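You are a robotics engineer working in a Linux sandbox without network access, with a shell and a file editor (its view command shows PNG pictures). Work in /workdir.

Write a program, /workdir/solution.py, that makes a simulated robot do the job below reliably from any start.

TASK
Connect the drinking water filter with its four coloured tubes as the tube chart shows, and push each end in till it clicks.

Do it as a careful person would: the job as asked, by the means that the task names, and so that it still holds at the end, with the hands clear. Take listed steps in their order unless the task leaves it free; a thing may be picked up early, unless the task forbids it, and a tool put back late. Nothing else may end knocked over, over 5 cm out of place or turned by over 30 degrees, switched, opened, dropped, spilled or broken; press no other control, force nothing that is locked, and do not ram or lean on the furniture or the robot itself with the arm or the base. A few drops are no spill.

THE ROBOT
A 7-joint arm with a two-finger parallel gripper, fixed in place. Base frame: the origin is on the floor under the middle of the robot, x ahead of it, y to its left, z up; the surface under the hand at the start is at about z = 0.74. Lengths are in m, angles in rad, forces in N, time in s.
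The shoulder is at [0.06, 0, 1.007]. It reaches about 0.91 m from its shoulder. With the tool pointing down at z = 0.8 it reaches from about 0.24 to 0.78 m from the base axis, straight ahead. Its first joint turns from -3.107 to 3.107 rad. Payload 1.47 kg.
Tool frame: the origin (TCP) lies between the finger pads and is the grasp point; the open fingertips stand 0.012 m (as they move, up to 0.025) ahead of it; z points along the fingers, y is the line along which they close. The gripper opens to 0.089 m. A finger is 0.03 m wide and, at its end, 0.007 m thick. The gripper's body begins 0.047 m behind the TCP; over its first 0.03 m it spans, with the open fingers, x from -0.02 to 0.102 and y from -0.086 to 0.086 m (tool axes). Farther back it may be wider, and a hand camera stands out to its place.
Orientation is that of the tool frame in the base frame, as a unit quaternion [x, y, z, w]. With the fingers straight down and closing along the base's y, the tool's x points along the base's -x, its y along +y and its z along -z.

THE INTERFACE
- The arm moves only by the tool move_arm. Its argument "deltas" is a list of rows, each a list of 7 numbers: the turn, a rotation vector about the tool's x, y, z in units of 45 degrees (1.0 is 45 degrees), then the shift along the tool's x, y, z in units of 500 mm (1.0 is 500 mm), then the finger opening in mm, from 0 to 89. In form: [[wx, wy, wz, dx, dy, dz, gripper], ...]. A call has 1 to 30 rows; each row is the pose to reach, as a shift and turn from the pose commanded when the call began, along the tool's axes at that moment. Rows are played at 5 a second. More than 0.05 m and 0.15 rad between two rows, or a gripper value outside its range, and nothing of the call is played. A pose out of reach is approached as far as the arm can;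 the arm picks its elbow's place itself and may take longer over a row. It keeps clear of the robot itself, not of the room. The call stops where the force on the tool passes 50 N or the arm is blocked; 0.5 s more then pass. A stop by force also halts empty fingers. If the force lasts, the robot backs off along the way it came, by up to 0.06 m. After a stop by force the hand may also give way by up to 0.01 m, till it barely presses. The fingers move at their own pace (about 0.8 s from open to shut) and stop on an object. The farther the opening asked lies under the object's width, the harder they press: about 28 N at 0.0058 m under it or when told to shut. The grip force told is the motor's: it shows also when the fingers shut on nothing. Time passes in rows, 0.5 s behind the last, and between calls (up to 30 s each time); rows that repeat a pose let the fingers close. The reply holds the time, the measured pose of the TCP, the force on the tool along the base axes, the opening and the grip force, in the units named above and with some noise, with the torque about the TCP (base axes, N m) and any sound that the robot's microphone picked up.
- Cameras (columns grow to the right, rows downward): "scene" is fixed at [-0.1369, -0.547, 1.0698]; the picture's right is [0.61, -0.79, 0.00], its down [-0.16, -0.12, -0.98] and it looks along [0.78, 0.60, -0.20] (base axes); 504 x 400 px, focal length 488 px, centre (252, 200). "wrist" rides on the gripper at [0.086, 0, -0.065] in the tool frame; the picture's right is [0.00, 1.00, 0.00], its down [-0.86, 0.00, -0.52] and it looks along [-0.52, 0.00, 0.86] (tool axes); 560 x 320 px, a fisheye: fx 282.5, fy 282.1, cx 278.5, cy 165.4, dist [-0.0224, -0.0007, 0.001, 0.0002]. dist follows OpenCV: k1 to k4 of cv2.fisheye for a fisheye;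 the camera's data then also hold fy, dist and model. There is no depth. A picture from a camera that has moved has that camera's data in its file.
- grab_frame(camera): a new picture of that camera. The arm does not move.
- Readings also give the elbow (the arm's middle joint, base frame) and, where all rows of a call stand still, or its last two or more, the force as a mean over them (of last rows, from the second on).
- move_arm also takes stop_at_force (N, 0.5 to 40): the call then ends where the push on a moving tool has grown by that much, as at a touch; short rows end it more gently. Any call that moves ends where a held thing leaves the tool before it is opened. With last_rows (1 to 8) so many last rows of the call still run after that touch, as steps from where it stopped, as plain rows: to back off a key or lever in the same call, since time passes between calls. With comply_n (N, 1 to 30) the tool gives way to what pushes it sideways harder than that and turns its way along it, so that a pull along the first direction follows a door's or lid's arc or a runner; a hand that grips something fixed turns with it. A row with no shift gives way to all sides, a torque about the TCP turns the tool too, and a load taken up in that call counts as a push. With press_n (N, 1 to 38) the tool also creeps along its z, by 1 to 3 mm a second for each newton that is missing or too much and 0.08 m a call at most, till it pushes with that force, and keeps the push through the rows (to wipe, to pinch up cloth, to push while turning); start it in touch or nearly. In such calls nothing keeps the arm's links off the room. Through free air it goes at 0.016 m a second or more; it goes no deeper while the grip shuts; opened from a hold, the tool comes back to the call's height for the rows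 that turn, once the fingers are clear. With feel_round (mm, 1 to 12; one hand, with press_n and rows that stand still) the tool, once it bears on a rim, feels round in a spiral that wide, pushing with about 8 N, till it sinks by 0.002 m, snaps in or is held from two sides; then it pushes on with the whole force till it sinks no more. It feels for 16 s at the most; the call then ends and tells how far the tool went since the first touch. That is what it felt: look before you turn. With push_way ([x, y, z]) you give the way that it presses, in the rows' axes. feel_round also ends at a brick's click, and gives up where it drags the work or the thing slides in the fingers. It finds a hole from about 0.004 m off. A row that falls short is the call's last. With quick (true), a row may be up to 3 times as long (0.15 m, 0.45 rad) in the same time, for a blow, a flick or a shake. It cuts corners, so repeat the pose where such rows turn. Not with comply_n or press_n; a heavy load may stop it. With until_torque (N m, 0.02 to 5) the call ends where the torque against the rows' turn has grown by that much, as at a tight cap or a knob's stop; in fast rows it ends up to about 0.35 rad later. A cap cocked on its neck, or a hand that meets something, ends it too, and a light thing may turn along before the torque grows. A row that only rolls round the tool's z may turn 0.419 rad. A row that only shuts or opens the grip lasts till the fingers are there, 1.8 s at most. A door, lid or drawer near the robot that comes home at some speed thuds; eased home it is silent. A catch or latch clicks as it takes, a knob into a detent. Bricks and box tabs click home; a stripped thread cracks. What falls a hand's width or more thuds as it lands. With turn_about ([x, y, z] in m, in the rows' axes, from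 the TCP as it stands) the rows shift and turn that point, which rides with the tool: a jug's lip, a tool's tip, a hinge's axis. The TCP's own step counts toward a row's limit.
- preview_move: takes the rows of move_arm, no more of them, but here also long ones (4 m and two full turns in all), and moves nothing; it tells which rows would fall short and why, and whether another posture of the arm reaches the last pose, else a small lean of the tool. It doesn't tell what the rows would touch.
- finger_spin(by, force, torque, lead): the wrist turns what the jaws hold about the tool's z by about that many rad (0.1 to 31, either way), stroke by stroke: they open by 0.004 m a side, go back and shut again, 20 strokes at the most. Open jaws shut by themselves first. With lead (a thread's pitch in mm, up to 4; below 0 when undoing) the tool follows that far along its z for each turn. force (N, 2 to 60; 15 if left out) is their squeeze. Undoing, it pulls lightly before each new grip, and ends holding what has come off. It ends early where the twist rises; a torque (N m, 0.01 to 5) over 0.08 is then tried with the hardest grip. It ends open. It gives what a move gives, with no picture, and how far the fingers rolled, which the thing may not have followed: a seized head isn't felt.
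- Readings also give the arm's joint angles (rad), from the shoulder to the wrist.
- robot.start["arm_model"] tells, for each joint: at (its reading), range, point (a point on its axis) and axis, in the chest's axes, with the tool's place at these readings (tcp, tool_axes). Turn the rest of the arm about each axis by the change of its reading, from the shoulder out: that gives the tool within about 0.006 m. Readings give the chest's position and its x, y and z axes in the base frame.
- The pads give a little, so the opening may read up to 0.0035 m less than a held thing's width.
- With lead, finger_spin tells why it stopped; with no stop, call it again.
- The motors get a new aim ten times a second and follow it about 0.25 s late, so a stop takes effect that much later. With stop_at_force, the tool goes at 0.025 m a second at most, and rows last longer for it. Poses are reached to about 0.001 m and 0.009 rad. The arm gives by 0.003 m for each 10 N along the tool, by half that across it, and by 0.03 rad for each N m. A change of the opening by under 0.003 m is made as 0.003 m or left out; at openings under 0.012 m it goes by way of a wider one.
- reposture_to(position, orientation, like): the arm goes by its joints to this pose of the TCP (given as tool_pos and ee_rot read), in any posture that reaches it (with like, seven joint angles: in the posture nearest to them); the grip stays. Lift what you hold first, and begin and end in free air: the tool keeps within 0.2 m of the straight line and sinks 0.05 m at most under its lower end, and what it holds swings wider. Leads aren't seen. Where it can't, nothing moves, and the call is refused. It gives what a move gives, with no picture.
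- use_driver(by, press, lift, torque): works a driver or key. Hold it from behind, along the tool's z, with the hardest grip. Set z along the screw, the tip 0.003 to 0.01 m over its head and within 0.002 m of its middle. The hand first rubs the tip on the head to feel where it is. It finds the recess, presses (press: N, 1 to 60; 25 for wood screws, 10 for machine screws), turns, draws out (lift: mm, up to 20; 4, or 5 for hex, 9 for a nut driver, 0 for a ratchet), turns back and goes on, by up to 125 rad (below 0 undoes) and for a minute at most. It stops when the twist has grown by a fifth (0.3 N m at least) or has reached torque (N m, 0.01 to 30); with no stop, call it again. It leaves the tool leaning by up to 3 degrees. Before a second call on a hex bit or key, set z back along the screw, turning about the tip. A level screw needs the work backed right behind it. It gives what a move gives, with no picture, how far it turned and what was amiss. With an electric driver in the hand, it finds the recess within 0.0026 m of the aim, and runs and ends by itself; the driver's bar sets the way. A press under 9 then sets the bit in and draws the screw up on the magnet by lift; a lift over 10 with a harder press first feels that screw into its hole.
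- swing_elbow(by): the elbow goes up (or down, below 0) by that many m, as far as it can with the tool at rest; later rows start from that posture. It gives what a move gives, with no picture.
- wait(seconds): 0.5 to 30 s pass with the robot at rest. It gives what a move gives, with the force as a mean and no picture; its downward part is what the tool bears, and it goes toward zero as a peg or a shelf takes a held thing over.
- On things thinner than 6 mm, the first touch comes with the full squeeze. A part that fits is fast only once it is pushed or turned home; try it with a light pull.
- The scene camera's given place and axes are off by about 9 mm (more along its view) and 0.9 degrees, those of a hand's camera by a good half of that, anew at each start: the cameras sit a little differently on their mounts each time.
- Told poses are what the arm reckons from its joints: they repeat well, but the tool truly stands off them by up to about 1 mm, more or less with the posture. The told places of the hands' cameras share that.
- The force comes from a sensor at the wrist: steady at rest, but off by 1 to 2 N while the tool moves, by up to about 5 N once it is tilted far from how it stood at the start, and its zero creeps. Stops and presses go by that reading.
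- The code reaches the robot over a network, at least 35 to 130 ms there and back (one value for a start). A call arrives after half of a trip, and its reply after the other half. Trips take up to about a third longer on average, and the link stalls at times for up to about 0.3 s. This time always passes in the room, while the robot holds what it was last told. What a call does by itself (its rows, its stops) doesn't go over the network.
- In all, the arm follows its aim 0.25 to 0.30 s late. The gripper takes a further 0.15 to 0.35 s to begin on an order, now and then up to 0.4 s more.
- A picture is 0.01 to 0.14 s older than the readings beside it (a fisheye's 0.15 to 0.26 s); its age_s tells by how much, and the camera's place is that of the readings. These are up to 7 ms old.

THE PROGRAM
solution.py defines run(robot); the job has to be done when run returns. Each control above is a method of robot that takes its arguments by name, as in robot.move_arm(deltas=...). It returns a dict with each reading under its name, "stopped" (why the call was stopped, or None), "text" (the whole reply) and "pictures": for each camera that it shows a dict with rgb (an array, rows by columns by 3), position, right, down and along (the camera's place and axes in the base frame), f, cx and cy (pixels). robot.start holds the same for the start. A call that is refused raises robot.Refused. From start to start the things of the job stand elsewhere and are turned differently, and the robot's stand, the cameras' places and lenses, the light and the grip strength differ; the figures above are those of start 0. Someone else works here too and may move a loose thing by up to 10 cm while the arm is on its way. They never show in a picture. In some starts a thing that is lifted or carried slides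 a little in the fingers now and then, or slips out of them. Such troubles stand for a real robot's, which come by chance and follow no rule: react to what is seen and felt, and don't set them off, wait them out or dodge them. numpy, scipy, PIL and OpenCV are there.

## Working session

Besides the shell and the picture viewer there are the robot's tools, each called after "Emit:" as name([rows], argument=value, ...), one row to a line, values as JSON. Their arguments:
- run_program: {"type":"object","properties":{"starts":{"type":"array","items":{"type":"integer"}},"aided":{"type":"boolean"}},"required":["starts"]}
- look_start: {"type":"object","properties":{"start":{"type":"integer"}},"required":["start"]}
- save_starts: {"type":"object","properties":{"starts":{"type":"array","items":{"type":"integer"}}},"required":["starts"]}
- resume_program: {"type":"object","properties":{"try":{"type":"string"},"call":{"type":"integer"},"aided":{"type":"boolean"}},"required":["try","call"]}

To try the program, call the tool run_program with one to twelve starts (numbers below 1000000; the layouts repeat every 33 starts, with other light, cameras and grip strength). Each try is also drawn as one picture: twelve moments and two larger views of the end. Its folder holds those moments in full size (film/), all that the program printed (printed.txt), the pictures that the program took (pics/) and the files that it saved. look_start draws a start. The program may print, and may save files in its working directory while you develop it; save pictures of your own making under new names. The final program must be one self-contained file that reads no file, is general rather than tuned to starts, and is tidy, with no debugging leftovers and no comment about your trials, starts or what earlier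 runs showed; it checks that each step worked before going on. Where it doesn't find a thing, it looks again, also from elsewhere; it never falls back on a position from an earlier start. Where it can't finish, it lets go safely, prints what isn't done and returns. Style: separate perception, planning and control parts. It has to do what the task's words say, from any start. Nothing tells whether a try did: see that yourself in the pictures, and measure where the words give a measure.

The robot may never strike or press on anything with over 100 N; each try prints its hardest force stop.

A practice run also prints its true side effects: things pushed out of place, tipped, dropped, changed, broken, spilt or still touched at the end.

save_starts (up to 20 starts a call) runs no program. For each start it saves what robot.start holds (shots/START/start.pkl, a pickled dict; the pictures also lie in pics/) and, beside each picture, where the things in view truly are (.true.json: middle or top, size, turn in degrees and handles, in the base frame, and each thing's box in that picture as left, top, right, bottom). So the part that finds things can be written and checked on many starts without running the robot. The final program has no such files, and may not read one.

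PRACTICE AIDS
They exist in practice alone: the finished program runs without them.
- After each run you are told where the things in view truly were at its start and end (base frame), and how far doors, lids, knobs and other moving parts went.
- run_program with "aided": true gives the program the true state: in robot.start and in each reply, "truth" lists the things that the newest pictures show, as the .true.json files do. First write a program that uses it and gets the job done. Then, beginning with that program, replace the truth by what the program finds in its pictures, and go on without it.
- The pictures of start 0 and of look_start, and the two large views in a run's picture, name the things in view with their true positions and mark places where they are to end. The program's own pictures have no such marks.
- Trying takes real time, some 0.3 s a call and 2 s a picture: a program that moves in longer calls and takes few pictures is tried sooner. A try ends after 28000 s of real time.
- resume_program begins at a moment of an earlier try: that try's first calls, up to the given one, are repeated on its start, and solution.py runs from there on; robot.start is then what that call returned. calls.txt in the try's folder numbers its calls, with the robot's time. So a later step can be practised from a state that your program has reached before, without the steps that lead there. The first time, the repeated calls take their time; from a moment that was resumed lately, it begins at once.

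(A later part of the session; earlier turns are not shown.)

View /workdir/start0/pics/000_scene.png

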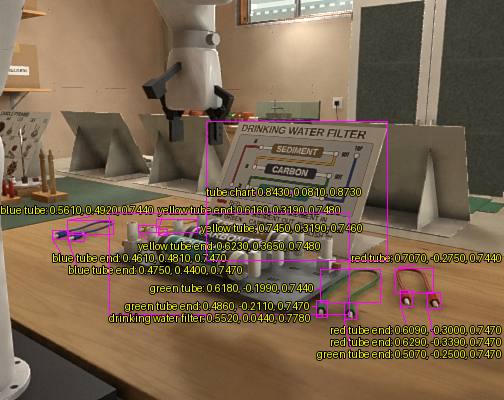

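```bash
cd /workdir && python3 clicks.py 015 | cut -c1-330; ls runs | tail -8; cat lf.py lg.py clicks.py t17.py
```

```text
== runs/015_start1/printed.txt
  84 yellow CARBON IN 0 0.0065 [164 -46 0]  3/2@12.1 14/2@9.8 14/1@5.8 21/5@5.7 26/6@4.9 28/5@3.0 P2/2@17.1 P20/5@9.0 P26/5@8.9 P33/8@8.8 P40/10@8.2
 126 yellow CARBON IN 0 0.0065 [-134 -36 0]  P0/0@7.6 P12/3@7.1 P19/6@6.9 P24/7@6.9 P30/8@6.9 P37/11@6.8 P42/11@6.7
 160 yellow CARBON IN 0 0.00600 [-134 -36 1]  P-0/1@8.2 P12/2@7.1 P18/5@7.1 25/9@30.5 P31/10@6.8 P37/11@6.8 P43/12@6.7
 226 green POLISH IN 1 0.0 [ 90 -40 0]  1/1@11.3 9/1@5.9 15/3@4.9 21/4@4.2 21/4*
 283 green CARBON OUT 1 0.0 [-82 -34 0]  -2/0@13.9 -2/1@5.9 5/3@6.0 12/6@5.7 17/5@5.3 16/5*
 451 red SEDIMENT IN 1 0.0005 [-112 -32 1]  -1/1@12.1 5/2@6.8 12/5@6.4 17/7@5.6 22/8@4.8 24/8@2.9 26/7@-0.2 P-1/1@6.5 P9/4@6.2 P15/6@6.3 P21/7@6.2 P26/9@5.8 P32/10@5.7 P38/12@5.0 -1/1*!85
 526 red SUPPLY 0 0.00600000000 [119 -46 -1]  4/2@12.4 11/1@6.3 18/3@5.9 25/5@5.5 31/6@4.5 P4/2@7.9 P14/1@4.6 P19/1@3.2 P26/3@3.1 P34/7@3.1 P40/8@2.3
 560 red SUPPLY 0 0.008 [ 89 -34 -1]  P2/1@7.3 12/3@29.7 P19/2@5.0 P26/4@4.4 P32/5@4.2 P40/7@4.1
 594 red SUPPLY 0 0.00550000000 [ 90 -34 -1]  P3/2@8.1 P16/0@7.4 P22/2@6.3 P27/2@5.8 P34/4@5.5 P41/7@4.8
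 708 blue TAP 1 0.0005 [ 82 -40 0]  2/2@11.5 7/2@6.3 13/4@5.9 17/6@4.9 21/6@4.3 20/4*
 783 blue POLISH OUT 1 0.0005 [-142 -32 1]  0/1@15.1 -0/2@5.8 8/3@5.7 15/5@5.5 20/6@4.7 27/8@4.5 P1/1@7.5 P14/4@7.2 P21/6@7.1 P26/7@7.1 P33/8@6.9 P33/10*
 834 yellow CARBON IN 0 0.00600 [-67 -34 1]  P-1/2@9.2 P12/3@7.5 P17/4@7.0 P24/7@6.9 P31/8@6.8 P38/9@6.7 P44/10@6.4
 871 yellow CARBON IN 0 0.00550 [-67 -34 1]  P-1/2@8.1 P13/4@7.7 P20/5@7.6 P25/7@7.5 P32/8@7.3 P38/9@7.1 P45/10@7.0
 907 yellow CARBON IN 0 0.005 [-67 -34 1]  P-1/2@8.1 P13/4@7.2 P18/6@7.2 P25/7@7.4 P32/8@7.3 P38/9@7.2 P45/10@7.1
 948 red SUPPLY 0 0.00550000000 [ 89 -34 0]  P2/2@7.3 P14/1@6.3 P20/2@5.8 P26/4@5.1 P33/5@4.8 P40/6@4.4
 981 red SUPPLY 0 0.00550000000 [ 89 -34 -1]  P2/2@7.9 P16/1@7.5 P23/3@6.7 P30/5@6.4 P38/6@6.2 P45/7@5.9
1011 red SUPPLY 0 0.00750000000 [ 90 -35 0]  P2/1@8.1 1/0@23.0
1066 yellow CARBON IN 0 0.00550 [-67 -34 0]  P-1/1@8.9 P13/3@7.6 P21/5@7.5 P26/6@7.4 P33/8@7.2 P39/10@6.4
1099 yellow CARBON IN 0 0.008 [-67 -34 1]  P-1/1@8.6 P17/9@7.7
1135 yellow CARBON IN 0 0.0065 [-67 -34 1]  P-1/2@9.0 P13/3@7.9 P20/6@7.5 P25/6@7.4 P32/8@7.2 P38/10@6.4 P44/10@6.2
1175 red SUPPLY 0 0.00550000000 [ 90 -34 0]  P2/2@7.9 P15/1@7.0 P20/2@6.4 P26/3@5.6 P34/5@5.4 P40/6@4.6
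1209 red SUPPLY 0 0.00550000000 [ 90 -34 0]  P2/2@8.3 P18/1@7.5 P23/3@6.6 P30/5@6.5 P37/5@6.3 P45/8@6.1
1243 red SUPPLY 0 0.00600000000 [ 90 -34 -1]  P2/1@8.4 P18/1@7.3 P23/2@6.9 P32/4@6.8 P38/6@6.6 P45/7@6.4
== runs/015_start10/printed.txt
 135 yellow CARBON IN 1 0.00150 [172 -41 0]  -1/0@12.8 5/3@7.0 10/6@6.4 14/6@5.6 18/7@5.5 23/8@5.6 24/8@2.8 -0/1*!52
 219 yellow SEDIMENT OUT 1 0.0 [-97 -33 0]  0/0@11.8 5/2@6.5 11/4@6.4 16/5@5.6 20/7@5.0 19/5*
 316 green POLISH IN 1 0.0005 [103 -55 0]  1/0@16.8 8/4@15.8 0/0@15.6 0/1@0.7 1/0@15.5 0/1@6.3 7/3@6.3 14/4@5.9 19/4@5.1 19/4*
 421 green CARBON OUT 1 0.00150 [165 -34 -1]  0/0@12.1 7/2@6.5 12/4@5.9 17/5@5.2 24/8@4.9 28/9@4.6 P0/1@7.3 P13/6@6.7 P20/9@6.5 P24/9@6.5 P30/11@6.4 P30/7@5.7 P10/6*
 586 red SEDIMENT IN 0 0.008 [-127 -33 2]  1/0@13.1 12/5@10.9 15/5@10.1 16/3@6.2 20/5@6.1 24/6@5.9 29/8@5.5 P0/0@8.9 P10/2@8.0 P15/4@7.9 P19/5@7.8 P24/8@7.7 P28/8@7.7 P33/9@7.6 P37/10@7.5 P41/10@7.4
 622 red SEDIMENT IN 0 inf [-76 -34 -1] 
 796 blue POLISH OUT 0 0.006000 [-149 -41 1]  0/0@12.7 7/1@6.5 12/3@6.5 17/6@6.1 22/7@5.5 28/9@5.2 P0/0@7.6 9/1@30.6 P18/7@7.3 P24/9@7.3 P29/10@7.3 P35/11@7.2 P40/11@7.2
 830 blue POLISH OUT 0 0.0065 [-149 -36 1]  P1/0@7.8 P11/2@7.2 P17/5@7.0 21/4@31.1 P30/11@7.2 P34/10@7.1 P40/11@7.1
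 864 blue POLISH OUT 0 0.0065 [-150 -36 1]  P1/0@8.4 P13/3@7.4 P19/6@7.4 P25/8@7.4 P30/9@7.3 P36/11@7.2 P41/11@7.2
1170 red SEDIMENT IN 0 0.0065 [-150 -34 1]  2/1@16.3 9/8@9.7 16/11@9.1 19/8@8.6 18/6@4.5 23/9@4.4 27/10@4.3 P1/2@12.0 P11/2@9.6 P14/2@9.3 P16/2@8.4 P20/2@8.3 P23/2@7.8 P27/4@7.6 P31/6@7.5
1206 red SEDIMENT IN 0 0.006000 [-135 -36 1]  P1/1@8.2 P10/5@7.8 P14/7@7.8 P17/7@7.8 P21/9@7.7 P25/9@7.7 P29/9@7.5 P32/10@7.0 P36/11@7.0
1240 blue POLISH OUT 0 0.007 [-150 -36 1]  P1/0@8.6 P12/2@8.0 P20/6@8.1 P24/6@8.0 P30/9@7.9 P35/9@7.8 P42/12@7.7
1274 blue POLISH OUT 0 0.007 [-150 -36 1]  P1/0@7.9 P12/3@7.4 P18/6@7.2 24/7@31.3 P29/10@6.9 P34/10@6.9 P40/10@6.8
1306 blue POLISH OUT 0 0.005500 [-150 -36 1]  P2/0@7.9 P12/3@7.3 P18/5@7.2 P23/5@7.1 P29/8@7.2 P35/10@7.1 P40/11@7.0
1373 green CARBON OUT 0 inf [104 -35 -1]  P2/1@4.4 P8/1@3.8 P12/1@3.2 P16/2@3.0 P21/4@2.1 26/12@24.1 P29/9@-0.2 P34/9@-0.1 P39/10@-0.2
1470 red SEDIMENT IN 0 0.006000 [-134 -36 1]  P2/1@8.3 P10/3@8.2 P14/4@8.2 P18/7@8.1 P22/7@8.0 P26/9@7.9 P29/9@7.9 P33/9@7.7 P36/10@7.5
1507 red SEDIMENT IN 0 inf [-135 -36 1]  P1/1@6.2 P8/4@5.9 P12/6@5.9 P16/6@5.9 P20/9@5.9 20/8@28.3 24/10@28.2 28/10@28.3 32/10@28.0
1639 blue POLISH OUT 0 0.006000 [-150 -36 1]  P0/1@10.9 P14/5@8.6 P19/7@8.5 P25/8@8.4 P29/8@7.7 P35/10@7.6 P2/4!50
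1672 blue POLISH OUT 0 0.0065 [-149 -35 1]  P-1/1@16.6 P12/4@7.2 P18/7@7.1 P24/7@7.0 P30/10@6.9 P35/10@6.9 P41/12@6.7
1704 blue POLISH OUT 1 0.0005 [-149 -35 1]  P1/1@18.6 P14/6@7.4 P20/8@7.3 P26/8@7.3 P32/11@7.2 P38/11@7.0 P37/12*
1765 blue TAP 1 0.0 [-127 -53 1]  2/0@12.1 11/5@10.3 10/3@5.9 15/4@5.5 19/6@4.9 23/6@4.4 21/4*
== runs/015_start12/printed.txt
 110 yellow CARBON IN 1 0.00150 [157 -46 0]  -0/0@14.6 0/1@6.2 7/3@6.2 12/7@6.2 17/7@5.6 21/7@5.6 25/9@4.2 27/7@2.1 P1/1@9.2 P15/7@8.6 P20/8@8.5 P23/8@8.5 P29/10@8.4 P34/11@8.3 P2/3*!72
 242 yellow SEDIMENT OUT 0 0.00 [-149 -34 2]  0/1@15.9 -2/2@8.5 6/5@8.5 11/8@8.5 14/8@8.4 16/7@6.5 21/9@6.4 23/7@4.9 28/9@4.9 P1/1@8.5 P10/3@8.2 P15/4@8.2 P19/5@8.2 P23/7@8.2 P27/7@7.4 P32/9@7.3 P35/10@7.2 P40/12@7.1
 278 yellow SEDIMENT OUT 0 0.00 [-157 -36 1]  P2/0@23.6 P12/3@9.0 P16/2@8.7 P20/3@8.6 P24/5@8.6 P29/8@8.5 P33/8@8.3 P37/9@8.2 P42/10@8.1
 347 green POLISH IN 1 0.0005 [ 89 -42 1]  0/1@14.3 0/1@6.3 8/3@6.3 15/6@6.0 19/6@5.3 18/5*
 466 green CARBON OUT 0 0.007 [-113 -38 0]  0/0@16.6 -0/1@7.3 8/3@7.3 14/6@7.3 19/6@7.0 24/8@6.0 27/8@4.8 P0/0@8.9 P12/2@7.7 15/2@30.7
 495 green CARBON OUT 0 0.007 [-157 -35 0]  P2/1@21.5
 623 red SUPPLY 1 0.00150000000 [158 -40 0]  -0/1@13.5 -0/0@6.4 6/4@6.5 13/7@6.4 18/7@5.8 23/8@5.0 26/9@4.3 P0/0@8.0 P13/6@7.4 P19/7@7.3 P25/10@7.2 P31/11@7.2 P37/12@7.0 P2/4*!103
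 688 red SEDIMENT IN 1 0.001 [105 -32 0]  0/1@16.4 1/0@7.1 7/3@7.1 12/6@7.1 17/6@7.0 22/9@7.0 26/9@6.8 P1/1@9.7 P12/3@8.8 P17/6@8.7 P20/7@7.7 P25/7@7.6 23/9*
 888 blue POLISH OUT 0 0.007 [-165 -41 0]  0/0@12.2 6/2@7.2 12/4@7.1 17/6@6.3 22/8@6.2 26/9@4.9 27/5@2.3 P0/1@7.9 P12/5@7.2 P19/8@7.1 P23/9@6.4 P28/10@5.9 P34/10@5.9 P39/10@5.8
 925 blue POLISH OUT 0 0.010000 [-157 -36 1]  P0/0@4.6 P7/2@4.2 P12/6@3.5 P19/9@3.4 P24/8@3.4 P30/12@3.5 P35/12@3.4 P40/12@3.4
 994 yellow SEDIMENT OUT 0 0.01 [-148 -38 2]  P2/7@20.9 P18/6@15.2 P20/6@13.8 P24/7@12.6 P27/7@12.0 P30/7@11.1 P34/8@10.2 P37/7@9.3
1030 yellow SEDIMENT OUT 0 0.01 [-149 -37 1]  P2/1@19.5 P12/3@9.0 P16/4@8.7 P21/5@8.6 24/7@30.9 P27/9@5.9 P32/9@5.9 P36/11@5.6 P40/11@5.4
1066 yellow SEDIMENT OUT 1 0.00 [-149 -36 1]  P2/1@16.2 P12/2@9.2 P17/3@9.0 P22/6@9.0 P26/7@8.9 P29/7@8.7 P33/7@7.6 P37/9@7.1 P37/9*
1452 red SUPPLY 0 inf [ 66 -35 -2]  P4/1@18.5 P31/6@11.9 P35/7@10.4 P40/10@8.4
1494 red SEDIMENT IN 0 -0.003 [-67 -35 1]  P1/1@3.9 P8/2@3.5 P14/3@3.3 P19/4@3.3 26/7@27.4 P31/8@2.8 P38/11@2.8 P44/12@2.8
012_start4
013_start4
014_start1
014_start10
014_start12
015_start1
015_start10
015_start12
import sys,re,glob
# lf.py run t0 t1 : compact force log
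f=sorted(glob.glob(f'runs/{sys.argv[1]}*/printed.txt'))[0]; T=list(map(float,sys.argv[2:])); t=0
for l in open(f):
    l=re.sub(r' +',' ',l.rstrip()).replace('[ ','[').replace(' ]',']'); l=re.sub(r'stops so far: \d+, the hardest at \d+ N','',l)
    l=l.replace('the force on the tool changed by as much as was asked; the commanded pose now lies on the row\'s line, as far along as the tool got','TOUCH').replace('; the commanded pose is now the measured one','').replace('(the readings are from after the stop)','').replace('the force on the tool passed its limit','LIMIT').replace('stopped in row','row')
    m=re.match(r' t=([\d.]+)',l)
    if m: t=float(m[1])
    if any(a<=t<=b for a,b in zip(T[::2],T[1::2])) and not l.startswith((' pic',' STATE','search')):
        print(re.sub(r' q \[.*?\] el [\d.]+','',l)[:220],end='\n' if not m or 1 else '')
import sys,re
# lg.py run [t0 t1] : without times only the notes; with times everything, compactly
f=sys.argv[1]; import glob; f=sorted(glob.glob(f'runs/{f}*/printed.txt'))[0]
t0,t1=(float(sys.argv[2]),float(sys.argv[3])) if len(sys.argv)>2 else (None,None)
t=0; n=0
for l in open(f):
    l=re.sub(r'np.float64|array','',re.sub(r' +',' ',l.rstrip())); l=re.sub(r'stops so far: \d+, the hardest at \d+ N','',l).replace('[ ','[').replace(' ]',']')
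    l=l.replace('the force on the tool changed by as much as was asked; the commanded pose now lies on the row\'s line, as far along as the tool got','TOUCH').replace('; the commanded pose is now the measured one','').replace('out of reach, approached as far as the arm can: ','OOR ')
    m=re.match(r' t=([\d.]+)',l)
    if m: t=float(m[1])
    if t0 is None:
        if m and not re.search('OOR|limit|block|left|slip|thud|lost|heard',l) or l.startswith((' h ',' pic',' plug ',' END plug',' STATE','search',' reposture')): continue
        if m: l=re.sub(r' err.* q ',' q ',l)
        print(('' if m else '%4.0f'%t)+l[:210])
    elif t0<=t<=t1: print(re.sub(r' T \[.*?\]','',l)[:300])
import sys,re,glob,numpy as np
for f in sorted(sum((glob.glob(f'runs/{a}*/printed.txt') for a in sys.argv[1:]),[])):
    print('==',f); hist=[]; mode=''; last=None
    for l in open(f):
        m=re.match(r'\s+t=([\d.]+) \[(.*?)\] \[(.*?)\] err \[(.*?)\] F \[(.*?)\] T \[(.*?)\] w ([\d.]+)',l)
        if m:
            F=np.array(m[5].split(','),float); w=float(m[7]); lim=re.search(r'limit at (\d+)',l)
            last=[float(m[1]),F,w,None,'snap' in l,lim and lim[1],m[3]]; hist.append(last)
        elif l.startswith('   h') and last: last[3]=np.array(l[l.index('[')+1:l.index(']')].split(),float)
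        elif 'PLUGGED' in l:
            s=''
            for t,F,w,h,c,lim,a in hist:
                if h is not None or c or lim:
                    s+=' %s%.0f/%.0f'%('P' if w<0.0125 else '',F[2],np.hypot(*F[:2]))+('@%.1f'%(h[2]-(25 if w<0.0125 else 0)) if h is not None else '')+('*' if c else '')+('!'+lim if lim else '')
            print('%4.0f'%hist[-1][0],' '.join(l.split()[1:])[:26],'['+re.sub(' +',' ',hist[-2][6])+']',s); hist=[]
from kin import *
import glob
D=[]
for f in glob.glob('runs/015*/printed.txt'):
    zero=None
    for l in open(f):
        m=re.match(r'\s+t=([\d.]+) \[(.*?)\] \[(.*?)\] err \[(.*?)\] F \[(.*?)\] T \[(.*?)\] w ([\d.]+) q \[(.*?)\]',l)
        if not m: continue
        g=lambda i:np.array(m[i].replace(',',' ').split(),float)
        W=np.r_[g(5),g(6)]
        if 'stopped' in l: continue
        if np.linalg.norm(W[:3])<3.5 and np.linalg.norm(g(4))<1.5: zero=W
        elif W[2]>10 and zero is not None: D.append((g(2),np.radians(g(3)),g(4)/1000,W-zero,g(8),f[-18:],m[1]))
print(len(D))
A=[];b=[]
for p,a,e,W,q,*_ in D:
    J=fk(q)[2]; tau=J.T@W; z=hand_frame(*a)[:,2]
    A.append(np.c_[J[:3]*tau,z*(z@W[:3]),W[:3]-z*(z@W[:3])]); b.append(e)
A=np.array(A);b=np.array(b)
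from scipy.optimize import nnls
x=nnls(A.reshape(-1,9),b.ravel())[0]; r=A@x-b; print('k',1/np.maximum(x[:7],1e-9),x[7:]*1000,'rms',r.std(0)*1000, 'signal',b.std(0)*1000)
for (p,a,e,W,q,*_),rr in list(zip(D,r))[::22]:
    J=fk(q)[2]; z=hand_frame(*a)[:,2]; C=J@np.diag(x[:7])@J.T; C[:3,:3]+=x[7]*np.outer(z,z)+x[8]*(np.eye(3)-np.outer(z,z))
    R=turn(UP*azimuth_of(p-SHOULDER)); print(p,np.degrees(a[:2]).round(),'cz(r,t,z)',(R.T@C[:3,2]*1000).round(2),'rot/N',(R.T@C[3:,2]*1000).round(2),'crr,ctt',(np.diag(R.T@C[:3,:3]@R)*1000).round(2)[:2],'res',(rr*1000).round(1))
```

```bash
cd /workdir && python3 lg.py 015_start12 | cut -c1-170 | head -150
```

```text
  20cal 26 0.27 0.53 [0.7 2.2 6. -6.9 -5. -0.4] [0.6746 -0.0484 0.8159 -0.0026]
  33 END found yellow m0.84 [0.4384 0.136 0.7457] az+90 -97 tilt 87.2 err [0.8 1.3 -1.] true yaw -96.0 tilt 90
  33 END found yellow m0.78 [0.4336 0.0921 0.7437] az+90 -97 tilt 85.6 err [0.9 0.4 -2.9] true yaw -96.0 tilt 90
  33 plan 4.8 1.7 lean 45 [173. 45. 0.] 1
  46 END take yellow m0.81 [0.4329 0.0918 0.747] az+90 -97 tilt 89.9 err [0.2 0.2 0.] true yaw -96.0 tilt 90
  51 END held yellow m0.00 [0.4328 0.0913 0.747] az+90 -97 tilt 89.9 err [0.2 -0.3 0.] true yaw -96.0 tilt 90
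  51 held [-0. 0. 0.] 0.056
  64 END held yellow m0.00 [0.5044 0.0828 1.0499] az+90 -97 tilt 22.9 err [0.4 0.6 -0.2] true yaw -97.0 tilt 27
  64 held [-0. 0. -0.] 0.05
  64 areas [324. 0.]
  64 first CARBON IN 158 1
  67 END held yellow m0.00 [0.6754 0.0766 0.9354] az+90 -113 tilt 23.3 err [1.3 -0.2 -0.6] true yaw -112.0 tilt 27
  67 held [-0. 0. 0.] 0.057
  67 aim 2 [-0.3 0.3 0. -1.9] [-0. 0.4 0.]
 t=100.5 [0.6632 0.0814 0.8682] [157 -46 0] q [0.2 0.4 -0. 2.1 -1.5 0.4 -1.2] el 1.26 heard: snap  stopped in row 3: the force on the tool passed its limit at 72 N (the r
 t=102.6 [0.6643 0.0812 0.8703] [157 -46 0] q [0.2 0.4 -0. 2.1 -1.5 0.4 -1.2] el 1.26  stopped in row 1: the held thing left the tool
 110 PLUGGED yellow CARBON IN 1 0.0015000000000000005
 132 END found yellow m0.64 [0.689 0.1693 0.7626] az+90 110 tilt 16.7 err [-2.5 -1.2 6.8] true yaw -90.0 tilt 7
 132 second SEDIMENT OUT 1.7 0.3 lean 32 [81. -25. -17.] round -157 to -158
 145 END take yellow m0.67 [0.6914 0.172 0.7561] az+90 94 tilt 8.1 err [0.7 2. 0.5] true yaw -90.0 tilt 7
 145The yellow tube: the end is not where it was.
 153 follow [(([0.674, -0.048, 0.816, -0.003]), 3), (([0.674, -0.048, 0.816, -0.003]), 3)]
 163 END found yellow m0.85 [0.6906 0.1718 0.7561] az+90 91 tilt 6.5 err [-0. 1.8 0.5] true yaw -90.0 tilt 7
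 163 second SEDIMENT OUT 2.2 0.9 lean 32 [117. -35. -7.] round -155 to -150
 168 END take yellow m0.86 [0.6907 0.1722 0.7561] az+90 99 tilt 6.0 err [0.2 2.1 0.5] true yaw -92.0 tilt 6
 173 END held yellow m0.00 [0.6909 0.1726 0.756] az+90 105 tilt 5.9 err [-0.7 1.4 0.4] true yaw -89.0 tilt 8
 173 held [-0. 0. 0.] 0.085
 199 END held yellow m0.00 [0.7456 -0.1737 0.8857] az+90 -61 tilt 10.7 err [-1.5 -1.2 1.] true yaw 1.0 tilt 7
 199 held [-0. -0. 0.] 0.118
 199 aim 2 [0.8 0.3 0. -0.8] [0.7 0.2 0.]
 242 PLUGGED yellow SEDIMENT OUT 0 0.005
 242The yellow tube: it has not clicked home in SEDIMENT OUT.
 249 follow [(([0.675, -0.048, 0.816, -0.004]), 4), (([0.675, -0.048, 0.816, -0.004]), 4)]
 278 PLUGGED yellow SEDIMENT OUT 0 0.006000000000000001
 278The yellow tube: it has not clicked home in SEDIMENT OUT.
 284 follow [(([0.675, -0.049, 0.816, -0.003]), 4), (([0.675, -0.049, 0.816, -0.003]), 4)]
 291 END found green m0.91 [0.4139 -0.2502 0.7464] az+90 -86 tilt 89.3 err [1.2 0.2 -0.6] true yaw -85.0 tilt 90
 291 END found green m0.88 [0.4099 -0.2066 0.747] az+90 -85 tilt 89.8 err [1.2 -0.2 -0.] true yaw -85.0 tilt 90
 291 plan 3.8 1.0 lean 39 [-175. 51. -0.] -1
 297 END take green m0.86 [0.4098 -0.2067 0.747] az+90 -85 tilt 89.8 err [1.2 -0.2 0.] true yaw -85.0 tilt 90
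 302 END held green m0.00 [0.4097 -0.2066 0.747] az+90 -85 tilt 89.8 err [1.1 -0.1 0.] true yaw -85.0 tilt 90
 302 held [-0.6 3.3 0.1] 0.134
 315 END held green m0.00 [0.4823 -0.2004 1.0521] az+90 -85 tilt 17.2 err [0.9 -0.3 0.3] true yaw -85.0 tilt 18
 315 held [-0.7 3.1 0.1] 0.134
 315 areas [61. 306.]
 315 first POLISH IN 90 -1
 326 END held green m0.00 [0.6022 0.0761 0.9352] az+90 -178 tilt 16.1 err [0.2 -0.4 0.4] true yaw 177.0 tilt 20
 326 held [-0.6 3.8 0.2] 0.139
 326 aim 2 [0.2 0. 0. -0.9] [0.3 0.1 0.]
 t=339.9 [0.6034 0.101 0.8352] [89 -42 1] q [0.6 0.7 -0.3 1.6 -0.5 1.3 -0.9] el 1.20 heard: snap 
 347 PLUGGED green POLISH IN 1 0.0005
 358 END found green m0.82 [0.5312 0.0539 0.7561] az+90 -7 tilt 14.9 err [1.3 -0.7 1.3] true yaw 172.0 tilt 13
 358 second CARBON OUT 1.3 0.2 lean 32 [-141. -22. 12.] round 91 to -112
 365 END take green m0.81 [0.5318 0.053 0.7577] az+90 -5 tilt 15.7 err [-2.1 -1.5 2.9] true yaw 166.0 tilt 15
 369The green tube: the fingers have not caught it.
 378 follow [(([0.674, -0.048, 0.816, -0.002]), 3), (([0.674, -0.048, 0.816, -0.002]), 3)]
 402 END found green m0.91 [0.5536 0.0326 0.7567] az+90 23 tilt 27.2 err [0.6 -2.1 1.5] true yaw 161.0 tilt 23
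 402 second CARBON OUT 2.0 1.1 lean 39 [-106. -19. 22.] round 69 to -112
 406 END take green m0.90 [0.5533 0.0334 0.7563] az+90 23 tilt 26.4 err [0.4 -1.4 1.2] true yaw 161.0 tilt 23
 411 END held green m0.00 [0.5533 0.0333 0.7562] az+90 23 tilt 26.6 err [-1.6 -1.4 2.1] true yaw 164.0 tilt 26
 411 held [0.4 1.5 0.2] 0.042
 427 END held green m0.00 [0.6742 -0.1732 0.8863] az+90 -23 tilt 17.2 err [-1.1 -1.7 1.5] true yaw 165.0 tilt 15
 427 held [-0. 0. 0.] 0.049
 427 aim 3 [0.2 0.6 0. -1.2] [0.1 0.7 0.]
 t=457.6 [0.6703 -0.1844 0.8696] [-113 -39 0] q [-0.3 0.8 -0.3 1.4 0.9 1.3 1.1] el 1.19  stopped in row 3: the held thing left the tool
 t=459.4 [0.6704 -0.1867 0.8705] [-113 -39 0] q [-0.3 0.7 -0.3 1.4 0.9 1.3 1.1] el 1.19  stopped in row 1: the held thing left the tool
 466 PLUGGED green CARBON OUT 0 0.007
 466The green tube: it has not clicked home in CARBON OUT.
 473 follow [(([0.675, -0.048, 0.816, -0.002]), 2), (([0.675, -0.048, 0.816, -0.002]), 2)]
 t=487.4 [0.6721 -0.1745 0.8775] [-157 -35 0] q [-0.1 0.5 -0.3 1.9 1.1 0.6 1.6] el 1.25  stopped in row 10: the held thing left the tool
 495 PLUGGED green CARBON OUT 0 0.007
 495The green tube: it has not clicked home in CARBON OUT.
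 501 follow [(([0.675, -0.048, 0.816, -0.003]), 2), (([0.675, -0.048, 0.816, -0.003]), 2)]
 510 END found red m0.91 [0.5381 -0.4625 0.7463] az+90 -114 tilt 86.2 err [1. 0.3 -0.3] true yaw -113.0 tilt 90
 510 END found red m0.90 [0.5553 -0.4224 0.7477] az+90 -114 tilt 88.3 err [0.3 0.4 0.8] true yaw -113.0 tilt 90
 510 move [((1.6), 85, ([-204., 4., 0.]), ([0.569, -0.428, 0.768])), None]
 516 END take red m0.89 [0.5559 -0.4222 0.747] az+90 -113 tilt 90.0 err [0.8 0.7 0.] true yaw -113.0 tilt 90
 521 END held red m0.00 [0.556 -0.4219 0.7471] az+90 -114 tilt 90.0 err [0.9 -0. 0.1] true yaw -114.0 tilt 90
 521 held [-0. -0. -0.] 0.01
 534 lay [0.36 -0.2 0.747] [0.36 -0. 0.747]
 556 END found red m0.93 [0.2866 -0.0135 0.7477] az+90 -164 tilt 90.0 err [1.1 0.3 0.7] true yaw -163.0 tilt 90
 556 END found red m0.91 [0.3599 0.0001 0.7473] az+90 -178 tilt 90.0 err [1.1 -0.3 0.3] true yaw -178.0 tilt 90
 556 plan 5.7 1.0 lean 39 [106. 51. 0.] 1
 560 END take red m0.90 [0.2866 -0.0143 0.747] az+90 -164 tilt 89.8 err [1. -0.5 0.] true yaw -163.0 tilt 90
 565 END held red m0.00 [0.2867 -0.0142 0.7472] az+90 -164 tilt 90.0 err [0.1 -0.4 0.2] true yaw -164.0 tilt 90
 565 held [-0.3 4.1 0.1] 0.091
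 579 END held red m0.00 [0.3079 -0.0827 1.0502] az+90 -163 tilt 17.1 err [0.3 -0.2 0.4] true yaw -164.0 tilt 18
 579 held [-0.1 4.1 0.1] 0.095
 579 areas [681. 260.]
 579 first SUPPLY 158 1
 583 END held red m0.00 [0.6044 0.1378 0.934] az+90 -111 tilt 17.4 err [0.9 0.2 0.2] true yaw -113.0 tilt 18
 583 held [-0.3 4.5 0.] 0.09
 583 aim 1 [-0. -0.1 0. 0.] [-0. -0.1 0.]
 t=615.2 [0.5941 0.1409 0.8686] [158 -40 0] q [0.4 0.2 -0. 2.2 -1.3 0.5 -1.3] el 1.28 heard: snap  stopped in row 3: the force on the tool passed its limit at 103 N (the 
 623 PLUGGED red SUPPLY 1 0.0015000000000000005
 630 END found red m0.82 [0.6192 0.1664 0.7961] az+90 -20 tilt 12.2 err [-0.4 0.5 1.4] true yaw -112.0 tilt 12
 630 second SEDIMENT IN 3.9 0.5 lean 32 [117. -41. 10.] round -85 to 105
 632 END take red m0.84 [0.6191 0.1666 0.7959] az+90 -21 tilt 11.9 err [-0.5 0.6 1.2] true yaw -112.0 tilt 12
 637 END held red m0.00 [0.6206 0.1673 0.7957] az+90 -20 tilt 11.8 err [-0. 1.3 1.] true yaw -113.0 tilt 12
 637 held [-0. 0. 0.] 0.087
 648 END held red m0.00 [0.7484 0.0773 0.8863] az+90 -168 tilt 10.3 err [-0.4 0.4 0.6] true yaw -119.0 tilt 10
 648 held [-0. 0. 0.] 0.095
 648 aim 1 [0.2 -0.1 0. -0.] [0.2 -0.1 0.]
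 t=681.4 [0.7461 0.0795 0.8695] [105 -32 -1] q [0.4 0.9 -0.3 1.1 -0.4 1.2 -1.4] el 1.15 heard: snap 
 688 PLUGGED red SEDIMENT IN 1 0.001
 694 END found blue m0.90 [0.5209 0.2412 0.7463] az+90 -68 tilt 89.8 err [0.9 0.3 -0.7] true yaw -68.0 tilt 90
 694 plan 6.0 3.2 lean 53 [192. 37. -0.] -1
 702 END take blue m0.91 [0.5203 0.2415 0.747] az+90 -68 tilt 90.1 err [0.3 0.5 0.] true yaw -68.0 tilt 90
 706 END held blue m0.00 [0.5207 0.2422 0.7476] az+90 -78 tilt 89.9 err [2. 1.4 0.6] true yaw -73.0 tilt 90
 706 held [2.4 2. 0.1] 0.001
 720 END held blue m0.00 [0.5915 0.2578 1.049] az+90 -79 tilt 31.1 err [1.3 0.3 2.6] true yaw -74.0 tilt 33
 720 held [2.3 -0.2 -0.] 0.001
 720 areas [267. 452.]
 720 first POLISH OUT -165 -1
 734 END held blue m0.00 [0.6019 -0.1736 0.937] az+90 -74 tilt 31.1 err [1.6 1.1 2.6] true yaw -69.0 tilt 33
 734 held [2.3 -0.3 -0.1] 0.001
 734 aim 0 [0. 0. 0. 0.] False
 734The blue tube: its port is not where it was.
 763 follow [(([0.675, -0.048, 0.816, -0.003]), 0), (([0.657, -0.01 , 0.816, 0.157]), 0)]
 773 END found blue m0.91 [0.5298 0.199 0.749] az+90 -76 tilt 92.2 err [1. 0.4 1.8] true yaw -75.0 tilt 90
 773 END found blue m0.90 [0.5186 0.2408 0.7465] az+90 -75 tilt 89.4 err [0.8 0.2 -0.4] true yaw -75.0 tilt 90
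 773 plan 9.2 6.2 lean 53 [192. 37. -0.] -1
 773 move [((1.9), 105, ([193., -15., -0.]), ([0.524, 0.243, 0.77])), None]
 783 END take blue m0.88 [0.5183 0.2412 0.747] az+90 -75 tilt 90.1 err [0.6 0.6 -0.] true yaw -75.0 tilt 90
 787 END held blue m0.00 [0.5184 0.2402 0.7475] az+90 -78 tilt 90.1 err [0.7 0.4 0.5] true yaw -78.0 tilt 90
 787 held [-2.1 -1.6 0.1] 0.001
 801 lay [0.36 0.2 0.747] [0.36 -0. 0.747]
 822 END found blue m0.91 [0.3618 -0.0007 0.7469] az+90 4 tilt 90.2 err [0.4 0.7 -0.1] true yaw 4.0 tilt 90
 822 END found blue m0.84 [0.4516 0.0253 0.748] az+90 25 tilt 90.6 err [-0.7 0.2 0.9] true yaw 27.0 tilt 90
 822 plan 4.0 1.1 lean 39 [-86. 51. -0.] -1
 826 END take blue m0.92 [0.362 -0.0002 0.747] az+90 4 tilt 89.8 err [0.6 1.2 -0.] true yaw 4.0 tilt 90
 831 END held blue m0.00 [0.3621 -0.0002 0.7471] az+90 5 tilt 89.8 err [0.7 1.2 0.1] true yaw 4.0 tilt 90
 831 held [-0.2 4.7 0.] 0.099
 845 END held blue m0.00 [0.3574 0.0726 1.0497] az+90 3 tilt 17.3 err [0.3 0.2 0.9] true yaw 4.0 tilt 18
 845 held [-0.3 4.5 0.1] 0.096
 845 areas [313. 678.]
 845 first POLISH OUT -165 -1
 849 END held blue m0.00 [0.605 -0.1446 0.9362] az+90 -74 tilt 17.2 err [0.5 -0.2 1.3] true yaw -75.0 tilt 18
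 849 held [-0. 0. 0.] 0.102
 849 aim 1 [3.8 2.1 0. 0.2] [3.8 2.1 0.]
 t=880.4 [0.6021 -0.1453 0.8725] [-165 -41 0] q [-0.2 0.2 -0.1 2.2 1.4 0.4 1.3] el 1.28  stopped in row 1: the held thing left the tool
 888 PLUGGED blue POLISH OUT 0 0.007
 888The blue tube: it has not clicked home in POLISH OUT.
 894 follow [(([0.661, -0.006, 0.816, 0.158]), 1), (([0.661, -0.006, 0.816, 0.157]), 1)]
 t=918.0 [0.5996 -0.1489 0.8735] [-157 -36 1] q [-0.4 0.2 0.1 2.2 1.1 0.4 1.5] el 1.28  stopped in row 1: the held thing left the tool
 925 PLUGGED blue POLISH OUT 0 0.010000000000000002
 925The blue tube: it has not clicked home in POLISH OUT.
 931 follow [(([0.657, -0.01 , 0.816, 0.157]), 0), (([0.657, -0.007, 0.816, 0.157]), 0)]
 948 inspect {'CARBON IN': ([-0.0005]), 'POLISH IN': ([0.]), 'SUPPLY': ([0.]), 'SEDIMENT IN': ([-0.001])}
 966 inspect {'SEDIMENT OUT': ([0.01 , 0.0095, 0.0095]), 'CARBON OUT': ([], dtype=float64), 'POLISH OUT': ([], dtype=float64)}
```

```bash
cd /workdir && python3 lf.py 015_start12 680 765 | cut -c1-190; ls runs/015_start12 | head -120 | tr '\n' ' '; cat pk.py
```

```text
 t=681.4 [0.7461 0.0795 0.8695] [105 -32 -1] err [2. -1.1 18.6] F [-8.6, -1.8, 22.9] T [-0.19, 0.36, 0.03] w 0.015 heard: snap 
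 t=682.2 [0.746 0.0795 0.8694] [105 -32 0] err [-0.1 0. -0.1] F [-0.2, 0.2, 0.2] T [-0.15, 0.04, 0.04] w 0.015 
 t=684.2 [0.7462 0.0791 0.8695] [105 -32 0] err [0.1 -0.4 0.] F [0.1, 0.4, -0.4] T [-0.13, 0.03, 0.05] w 0.0303 
 t=688.0 [0.7365 0.1144 0.927] [105 -31 0] err [4.7 -16.1 -27.3] F [-0.6, 0.0, -1.8] T [-0.12, -0.01, 0.05] w 0.0309  row 3: TOUCH
 plug red 0.77 1.0
 PLUGGED red SEDIMENT IN 1 0.001
 END plug red m0.00 [0.7473 0.0766 0.8159] az+90 -90 tilt 0.0 err [0.3 -0.4 -0.7] true yaw -134.0 tilt 1
 t=691.6 [0.5459 0.2341 0.8563] [60 -12 0] err [0.8 -0.8 -0.3] F [0.6, -0.2, 0.0] T [-0.02, 0.1, 0.01] w 0.0303 
 t=694.2 [0.5074 0.1728 0.8417] [63 33 -2] err [2.7 7.9 9.1] F [1.7, 13.6, 14.7] T [-0.51, -0.26, 0.33] w 0.0296 
 END found blue m0.90 [0.5209 0.2412 0.7463] az+90 -68 tilt 89.8 err [0.9 0.3 -0.7] true yaw -68.0 tilt 90
 plan 6.0 3.2 lean 53 [192. 37. -0.] -1
 t=701.8 [0.5441 0.2475 0.8077] [192 37 1] err [0.9 -0.8 -1.8] F [0.8, -0.3, 0.1] T [0.03, 0.16, -0.01] w 0.0303 
 END take blue m0.91 [0.5203 0.2415 0.747] az+90 -68 tilt 90.1 err [0.3 0.5 0.] true yaw -68.0 tilt 90
 t=704.4 [0.5429 0.247 0.769] [192 37 0] err [0.4 -1.5 -0.6] F [0.7, -0.4, 0.9] T [0.04, 0.18, -0.01] w 0.0303 
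 t=706.4 [0.5435 0.2474 0.7696] [192 37 0] err [1. -1.1 0.] F [2.0, 0.6, 2.4] T [0.03, 0.15, 0.01] w 0.0177 
 END held blue m0.00 [0.5207 0.2422 0.7476] az+90 -78 tilt 89.9 err [2. 1.4 0.6] true yaw -73.0 tilt 90
 held [2.4 2. 0.1] 0.001
 t=720.2 [0.5849 0.2565 1.0804] [191 -22 0] err [-0.1 0.1 -1.] F [0.2, 0.2, -0.5] T [-0.04, 0.01, -0.02] w 0.0173 
 END held blue m0.00 [0.5915 0.2578 1.049] az+90 -79 tilt 31.1 err [1.3 0.3 2.6] true yaw -74.0 tilt 33
 held [2.3 -0.2 -0.] 0.001
 areas [267. 452.]
 first POLISH OUT -165 -1
 t=727.0 [0.5164 -0.0166 1.0823] [-5 -22 0] err [-0. -0.1 0.9] F [0.5, 0.0, -0.2] T [-0.02, 0.11, 0.01] w 0.0173 
 t=733.6 [0.5954 -0.1752 0.9684] [-165 -22 0] err [-0.5 -0.7 1.1] F [0.1, 0.0, -0.5] T [0.0, -0.01, 0.0] w 0.0173 
 END held blue m0.00 [0.6019 -0.1736 0.937] az+90 -74 tilt 31.1 err [1.6 1.1 2.6] true yaw -69.0 tilt 33
 held [2.3 -0.3 -0.1] 0.001
 aim 0 [0. 0. 0. 0.] False
The blue tube: its port is not where it was.
 t=740.4 [0.5162 -0.0264 1.0818] [-12 -22 0] err [0. 0.6 0.4] F [0.6, 0.1, -0.7] T [-0.01, 0.13, 0.01] w 0.0173 
 t=747.1 [0.5852 0.2558 1.0811] [191 -22 0] err [0.2 -0.6 -0.3] F [-0.2, 0.3, -0.2] T [-0.05, -0.04, -0.02] w 0.0173 
 t=749.5 [0.5575 0.2505 0.8892] [192 17 0] err [0.8 -0.7 -1.] F [0.6, -0.1, -0.4] T [-0.01, 0.12, 0.02] w 0.0173 
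 t=755.0 [0.5431 0.2473 0.7701] [192 37 1] err [0.6 -1.2 0.5] F [-0.5, -0.7, 3.0] T [-0.04, 0.19, 0.02] w 0.0173 
 t=756.8 [0.5432 0.2472 0.7692] [192 37 1] err [0.7 -1.3 -0.4] F [0.9, -0.4, 0.3] T [0.0, 0.19, 0.02] w 0.0303 
 t=759.7 [0.5462 0.2373 0.8248] [192 37 1] err [0.6 -1.5 -0.6] F [0.9, -0.3, -0.4] T [0.01, 0.2, -0.01] w 0.0309 
 t=763.4 [0.591 0.0372 1.0686] [140 8 0] err [-0. -0.2 0.4] F [0.4, 0.2, -0.4] T [-0.03, 0.07, -0.01] w 0.0309 
 follow [(array([0.675, -0.048, 0.816, -0.003]), 0), (array([0.657, -0.01 , 0.816, 0.157]), 0)]
001_overviews_wrist.pkl 002_survey_wrist.pkl 003_survey_wrist.pkl 004_survey_wrist.pkl 005_survey_wrist.pkl 006_survey_wrist.pkl 007_locate_wrist.pkl 008_locate_wrist.pkl 009_take_wrist.pkl 010_dbg_held_wrist.pkl 011_plug_first_wrist.pkl 012_insert_wrist.pkl 013_confirm_wrist.pkl 014_locate_wrist.pkl 015_locate_wrist.pkl 016_locate_wrist.pkl 017_locate_wrist.pkl 018_take_wrist.pkl 019_overviews_wrist.pkl 020_locate_wrist.pkl 021_locate_wrist.pkl 022_take_wrist.pkl 023_dbg_held_wrist.pkl 024_insert_wrist.pkl 025_confirm_wrist.pkl 026_overviews_wrist.pkl 027_confirm_wrist.pkl 028_overviews_wrist.pkl 029_locate_wrist.pkl 030_locate_wrist.pkl 031_take_wrist.pkl 032_dbg_held_wrist.pkl 033_plug_first_wrist.pkl 034_insert_wrist.pkl 035_confirm_wrist.pkl 036_locate_wrist.pkl 037_locate_wrist.pkl 038_take_wrist.pkl 039_overviews_wrist.pkl 040_locate_wrist.pkl 041_locate_wrist.pkl 042_locate_wrist.pkl 043_locate_wrist.pkl 044_take_wrist.pkl 045_dbg_held_wrist.pkl 046_insert_wrist.pkl 047_confirm_wrist.pkl 048_overviews_wrist.pkl 049_confirm_wrist.pkl 050_overviews_wrist.pkl 051_locate_wrist.pkl 052_locate_wrist.pkl 053_take_wrist.pkl 054_dbg_held_wrist.pkl 055_locate_wrist.pkl 056_locate_wrist.pkl 057_take_wrist.pkl 058_dbg_held_wrist.pkl 059_plug_first_wrist.pkl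 060_insert_wrist.pkl 061_confirm_wrist.pkl 062_locate_wrist.pkl 063_locate_wrist.pkl 064_take_wrist.pkl 065_dbg_held_wrist.pkl 066_insert_wrist.pkl 067_confirm_wrist.pkl 068_locate_wrist.pkl 069_locate_wrist.pkl 070_take_wrist.pkl 071_dbg_held_wrist.pkl 072_plug_first_wrist.pkl 073_insert_wrist.pkl 074_overviews_wrist.pkl 075_locate_wrist.pkl 076_locate_wrist.pkl 077_take_wrist.pkl 078_dbg_held_wrist.pkl 079_locate_wrist.pkl 080_locate_wrist.pkl 081_take_wrist.pkl 082_dbg_held_wrist.pkl 083_plug_first_wrist.pkl 084_insert_wrist.pkl 085_confirm_wrist.pkl 086_overviews_wrist.pkl 087_confirm_wrist.pkl 088_overviews_wrist.pkl 089_inspect_wrist.pkl 090_inspect_wrist.pkl 091_inspect_wrist.pkl 092_inspect_wrist.pkl 093_confirm_wrist.pkl 094_overviews_wrist.pkl 095_confirm_wrist.pkl 096_overviews_wrist.pkl 097_confirm_wrist.pkl 098_locate_wrist.pkl 099_locate_wrist.pkl 100_locate_wrist.pkl 101_locate_wrist.pkl 102_locate_wrist.pkl 103_locate_wrist.pkl 104_take_wrist.pkl 105_dbg_held_wrist.pkl 106_overviews_wrist.pkl 107_locate_wrist.pkl 108_locate_wrist.pkl 109_take_wrist.pkl 110_overviews_wrist.pkl 111_locate_wrist.pkl 112_locate_wrist.pkl 113_take_wrist.pkl 114_dbg_held_wrist.pkl 115_overviews_wrist.pkl 116_locate_wrist.pkl 117_locate_wrist.pkl 118_overviews_wrist.pkl 119_locate_wrist.pkl 120_locate_wrist.pkl import sys,glob,pickle,cv2,numpy as np
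# pk.py out cols scale files...
out,cols,sc=sys.argv[1],int(sys.argv[2]),float(sys.argv[3])
ims=[]
for f in sys.argv[4:]:
    im=cv2.resize(pickle.load(open(f,'rb'))['pic']['rgb'][...,::-1].copy(),None,fx=sc,fy=sc,interpolation=cv2.INTER_CUBIC)
    cv2.putText(im,f.split('/')[-1][:-4],(3,14),0,0.5,(255,0,255),1); ims.append(im)
h=max(i.shape[0] for i in ims); w=max(i.shape[1] for i in ims); rows=(len(ims)+cols-1)//cols
M=np.zeros((rows*h,cols*w,3),np.uint8)
for k,i in enumerate(ims): M[k//cols*h:k//cols*h+i.shape[0],k%cols*w:k%cols*w+i.shape[1]]=i
cv2.imwrite(out,M)
```

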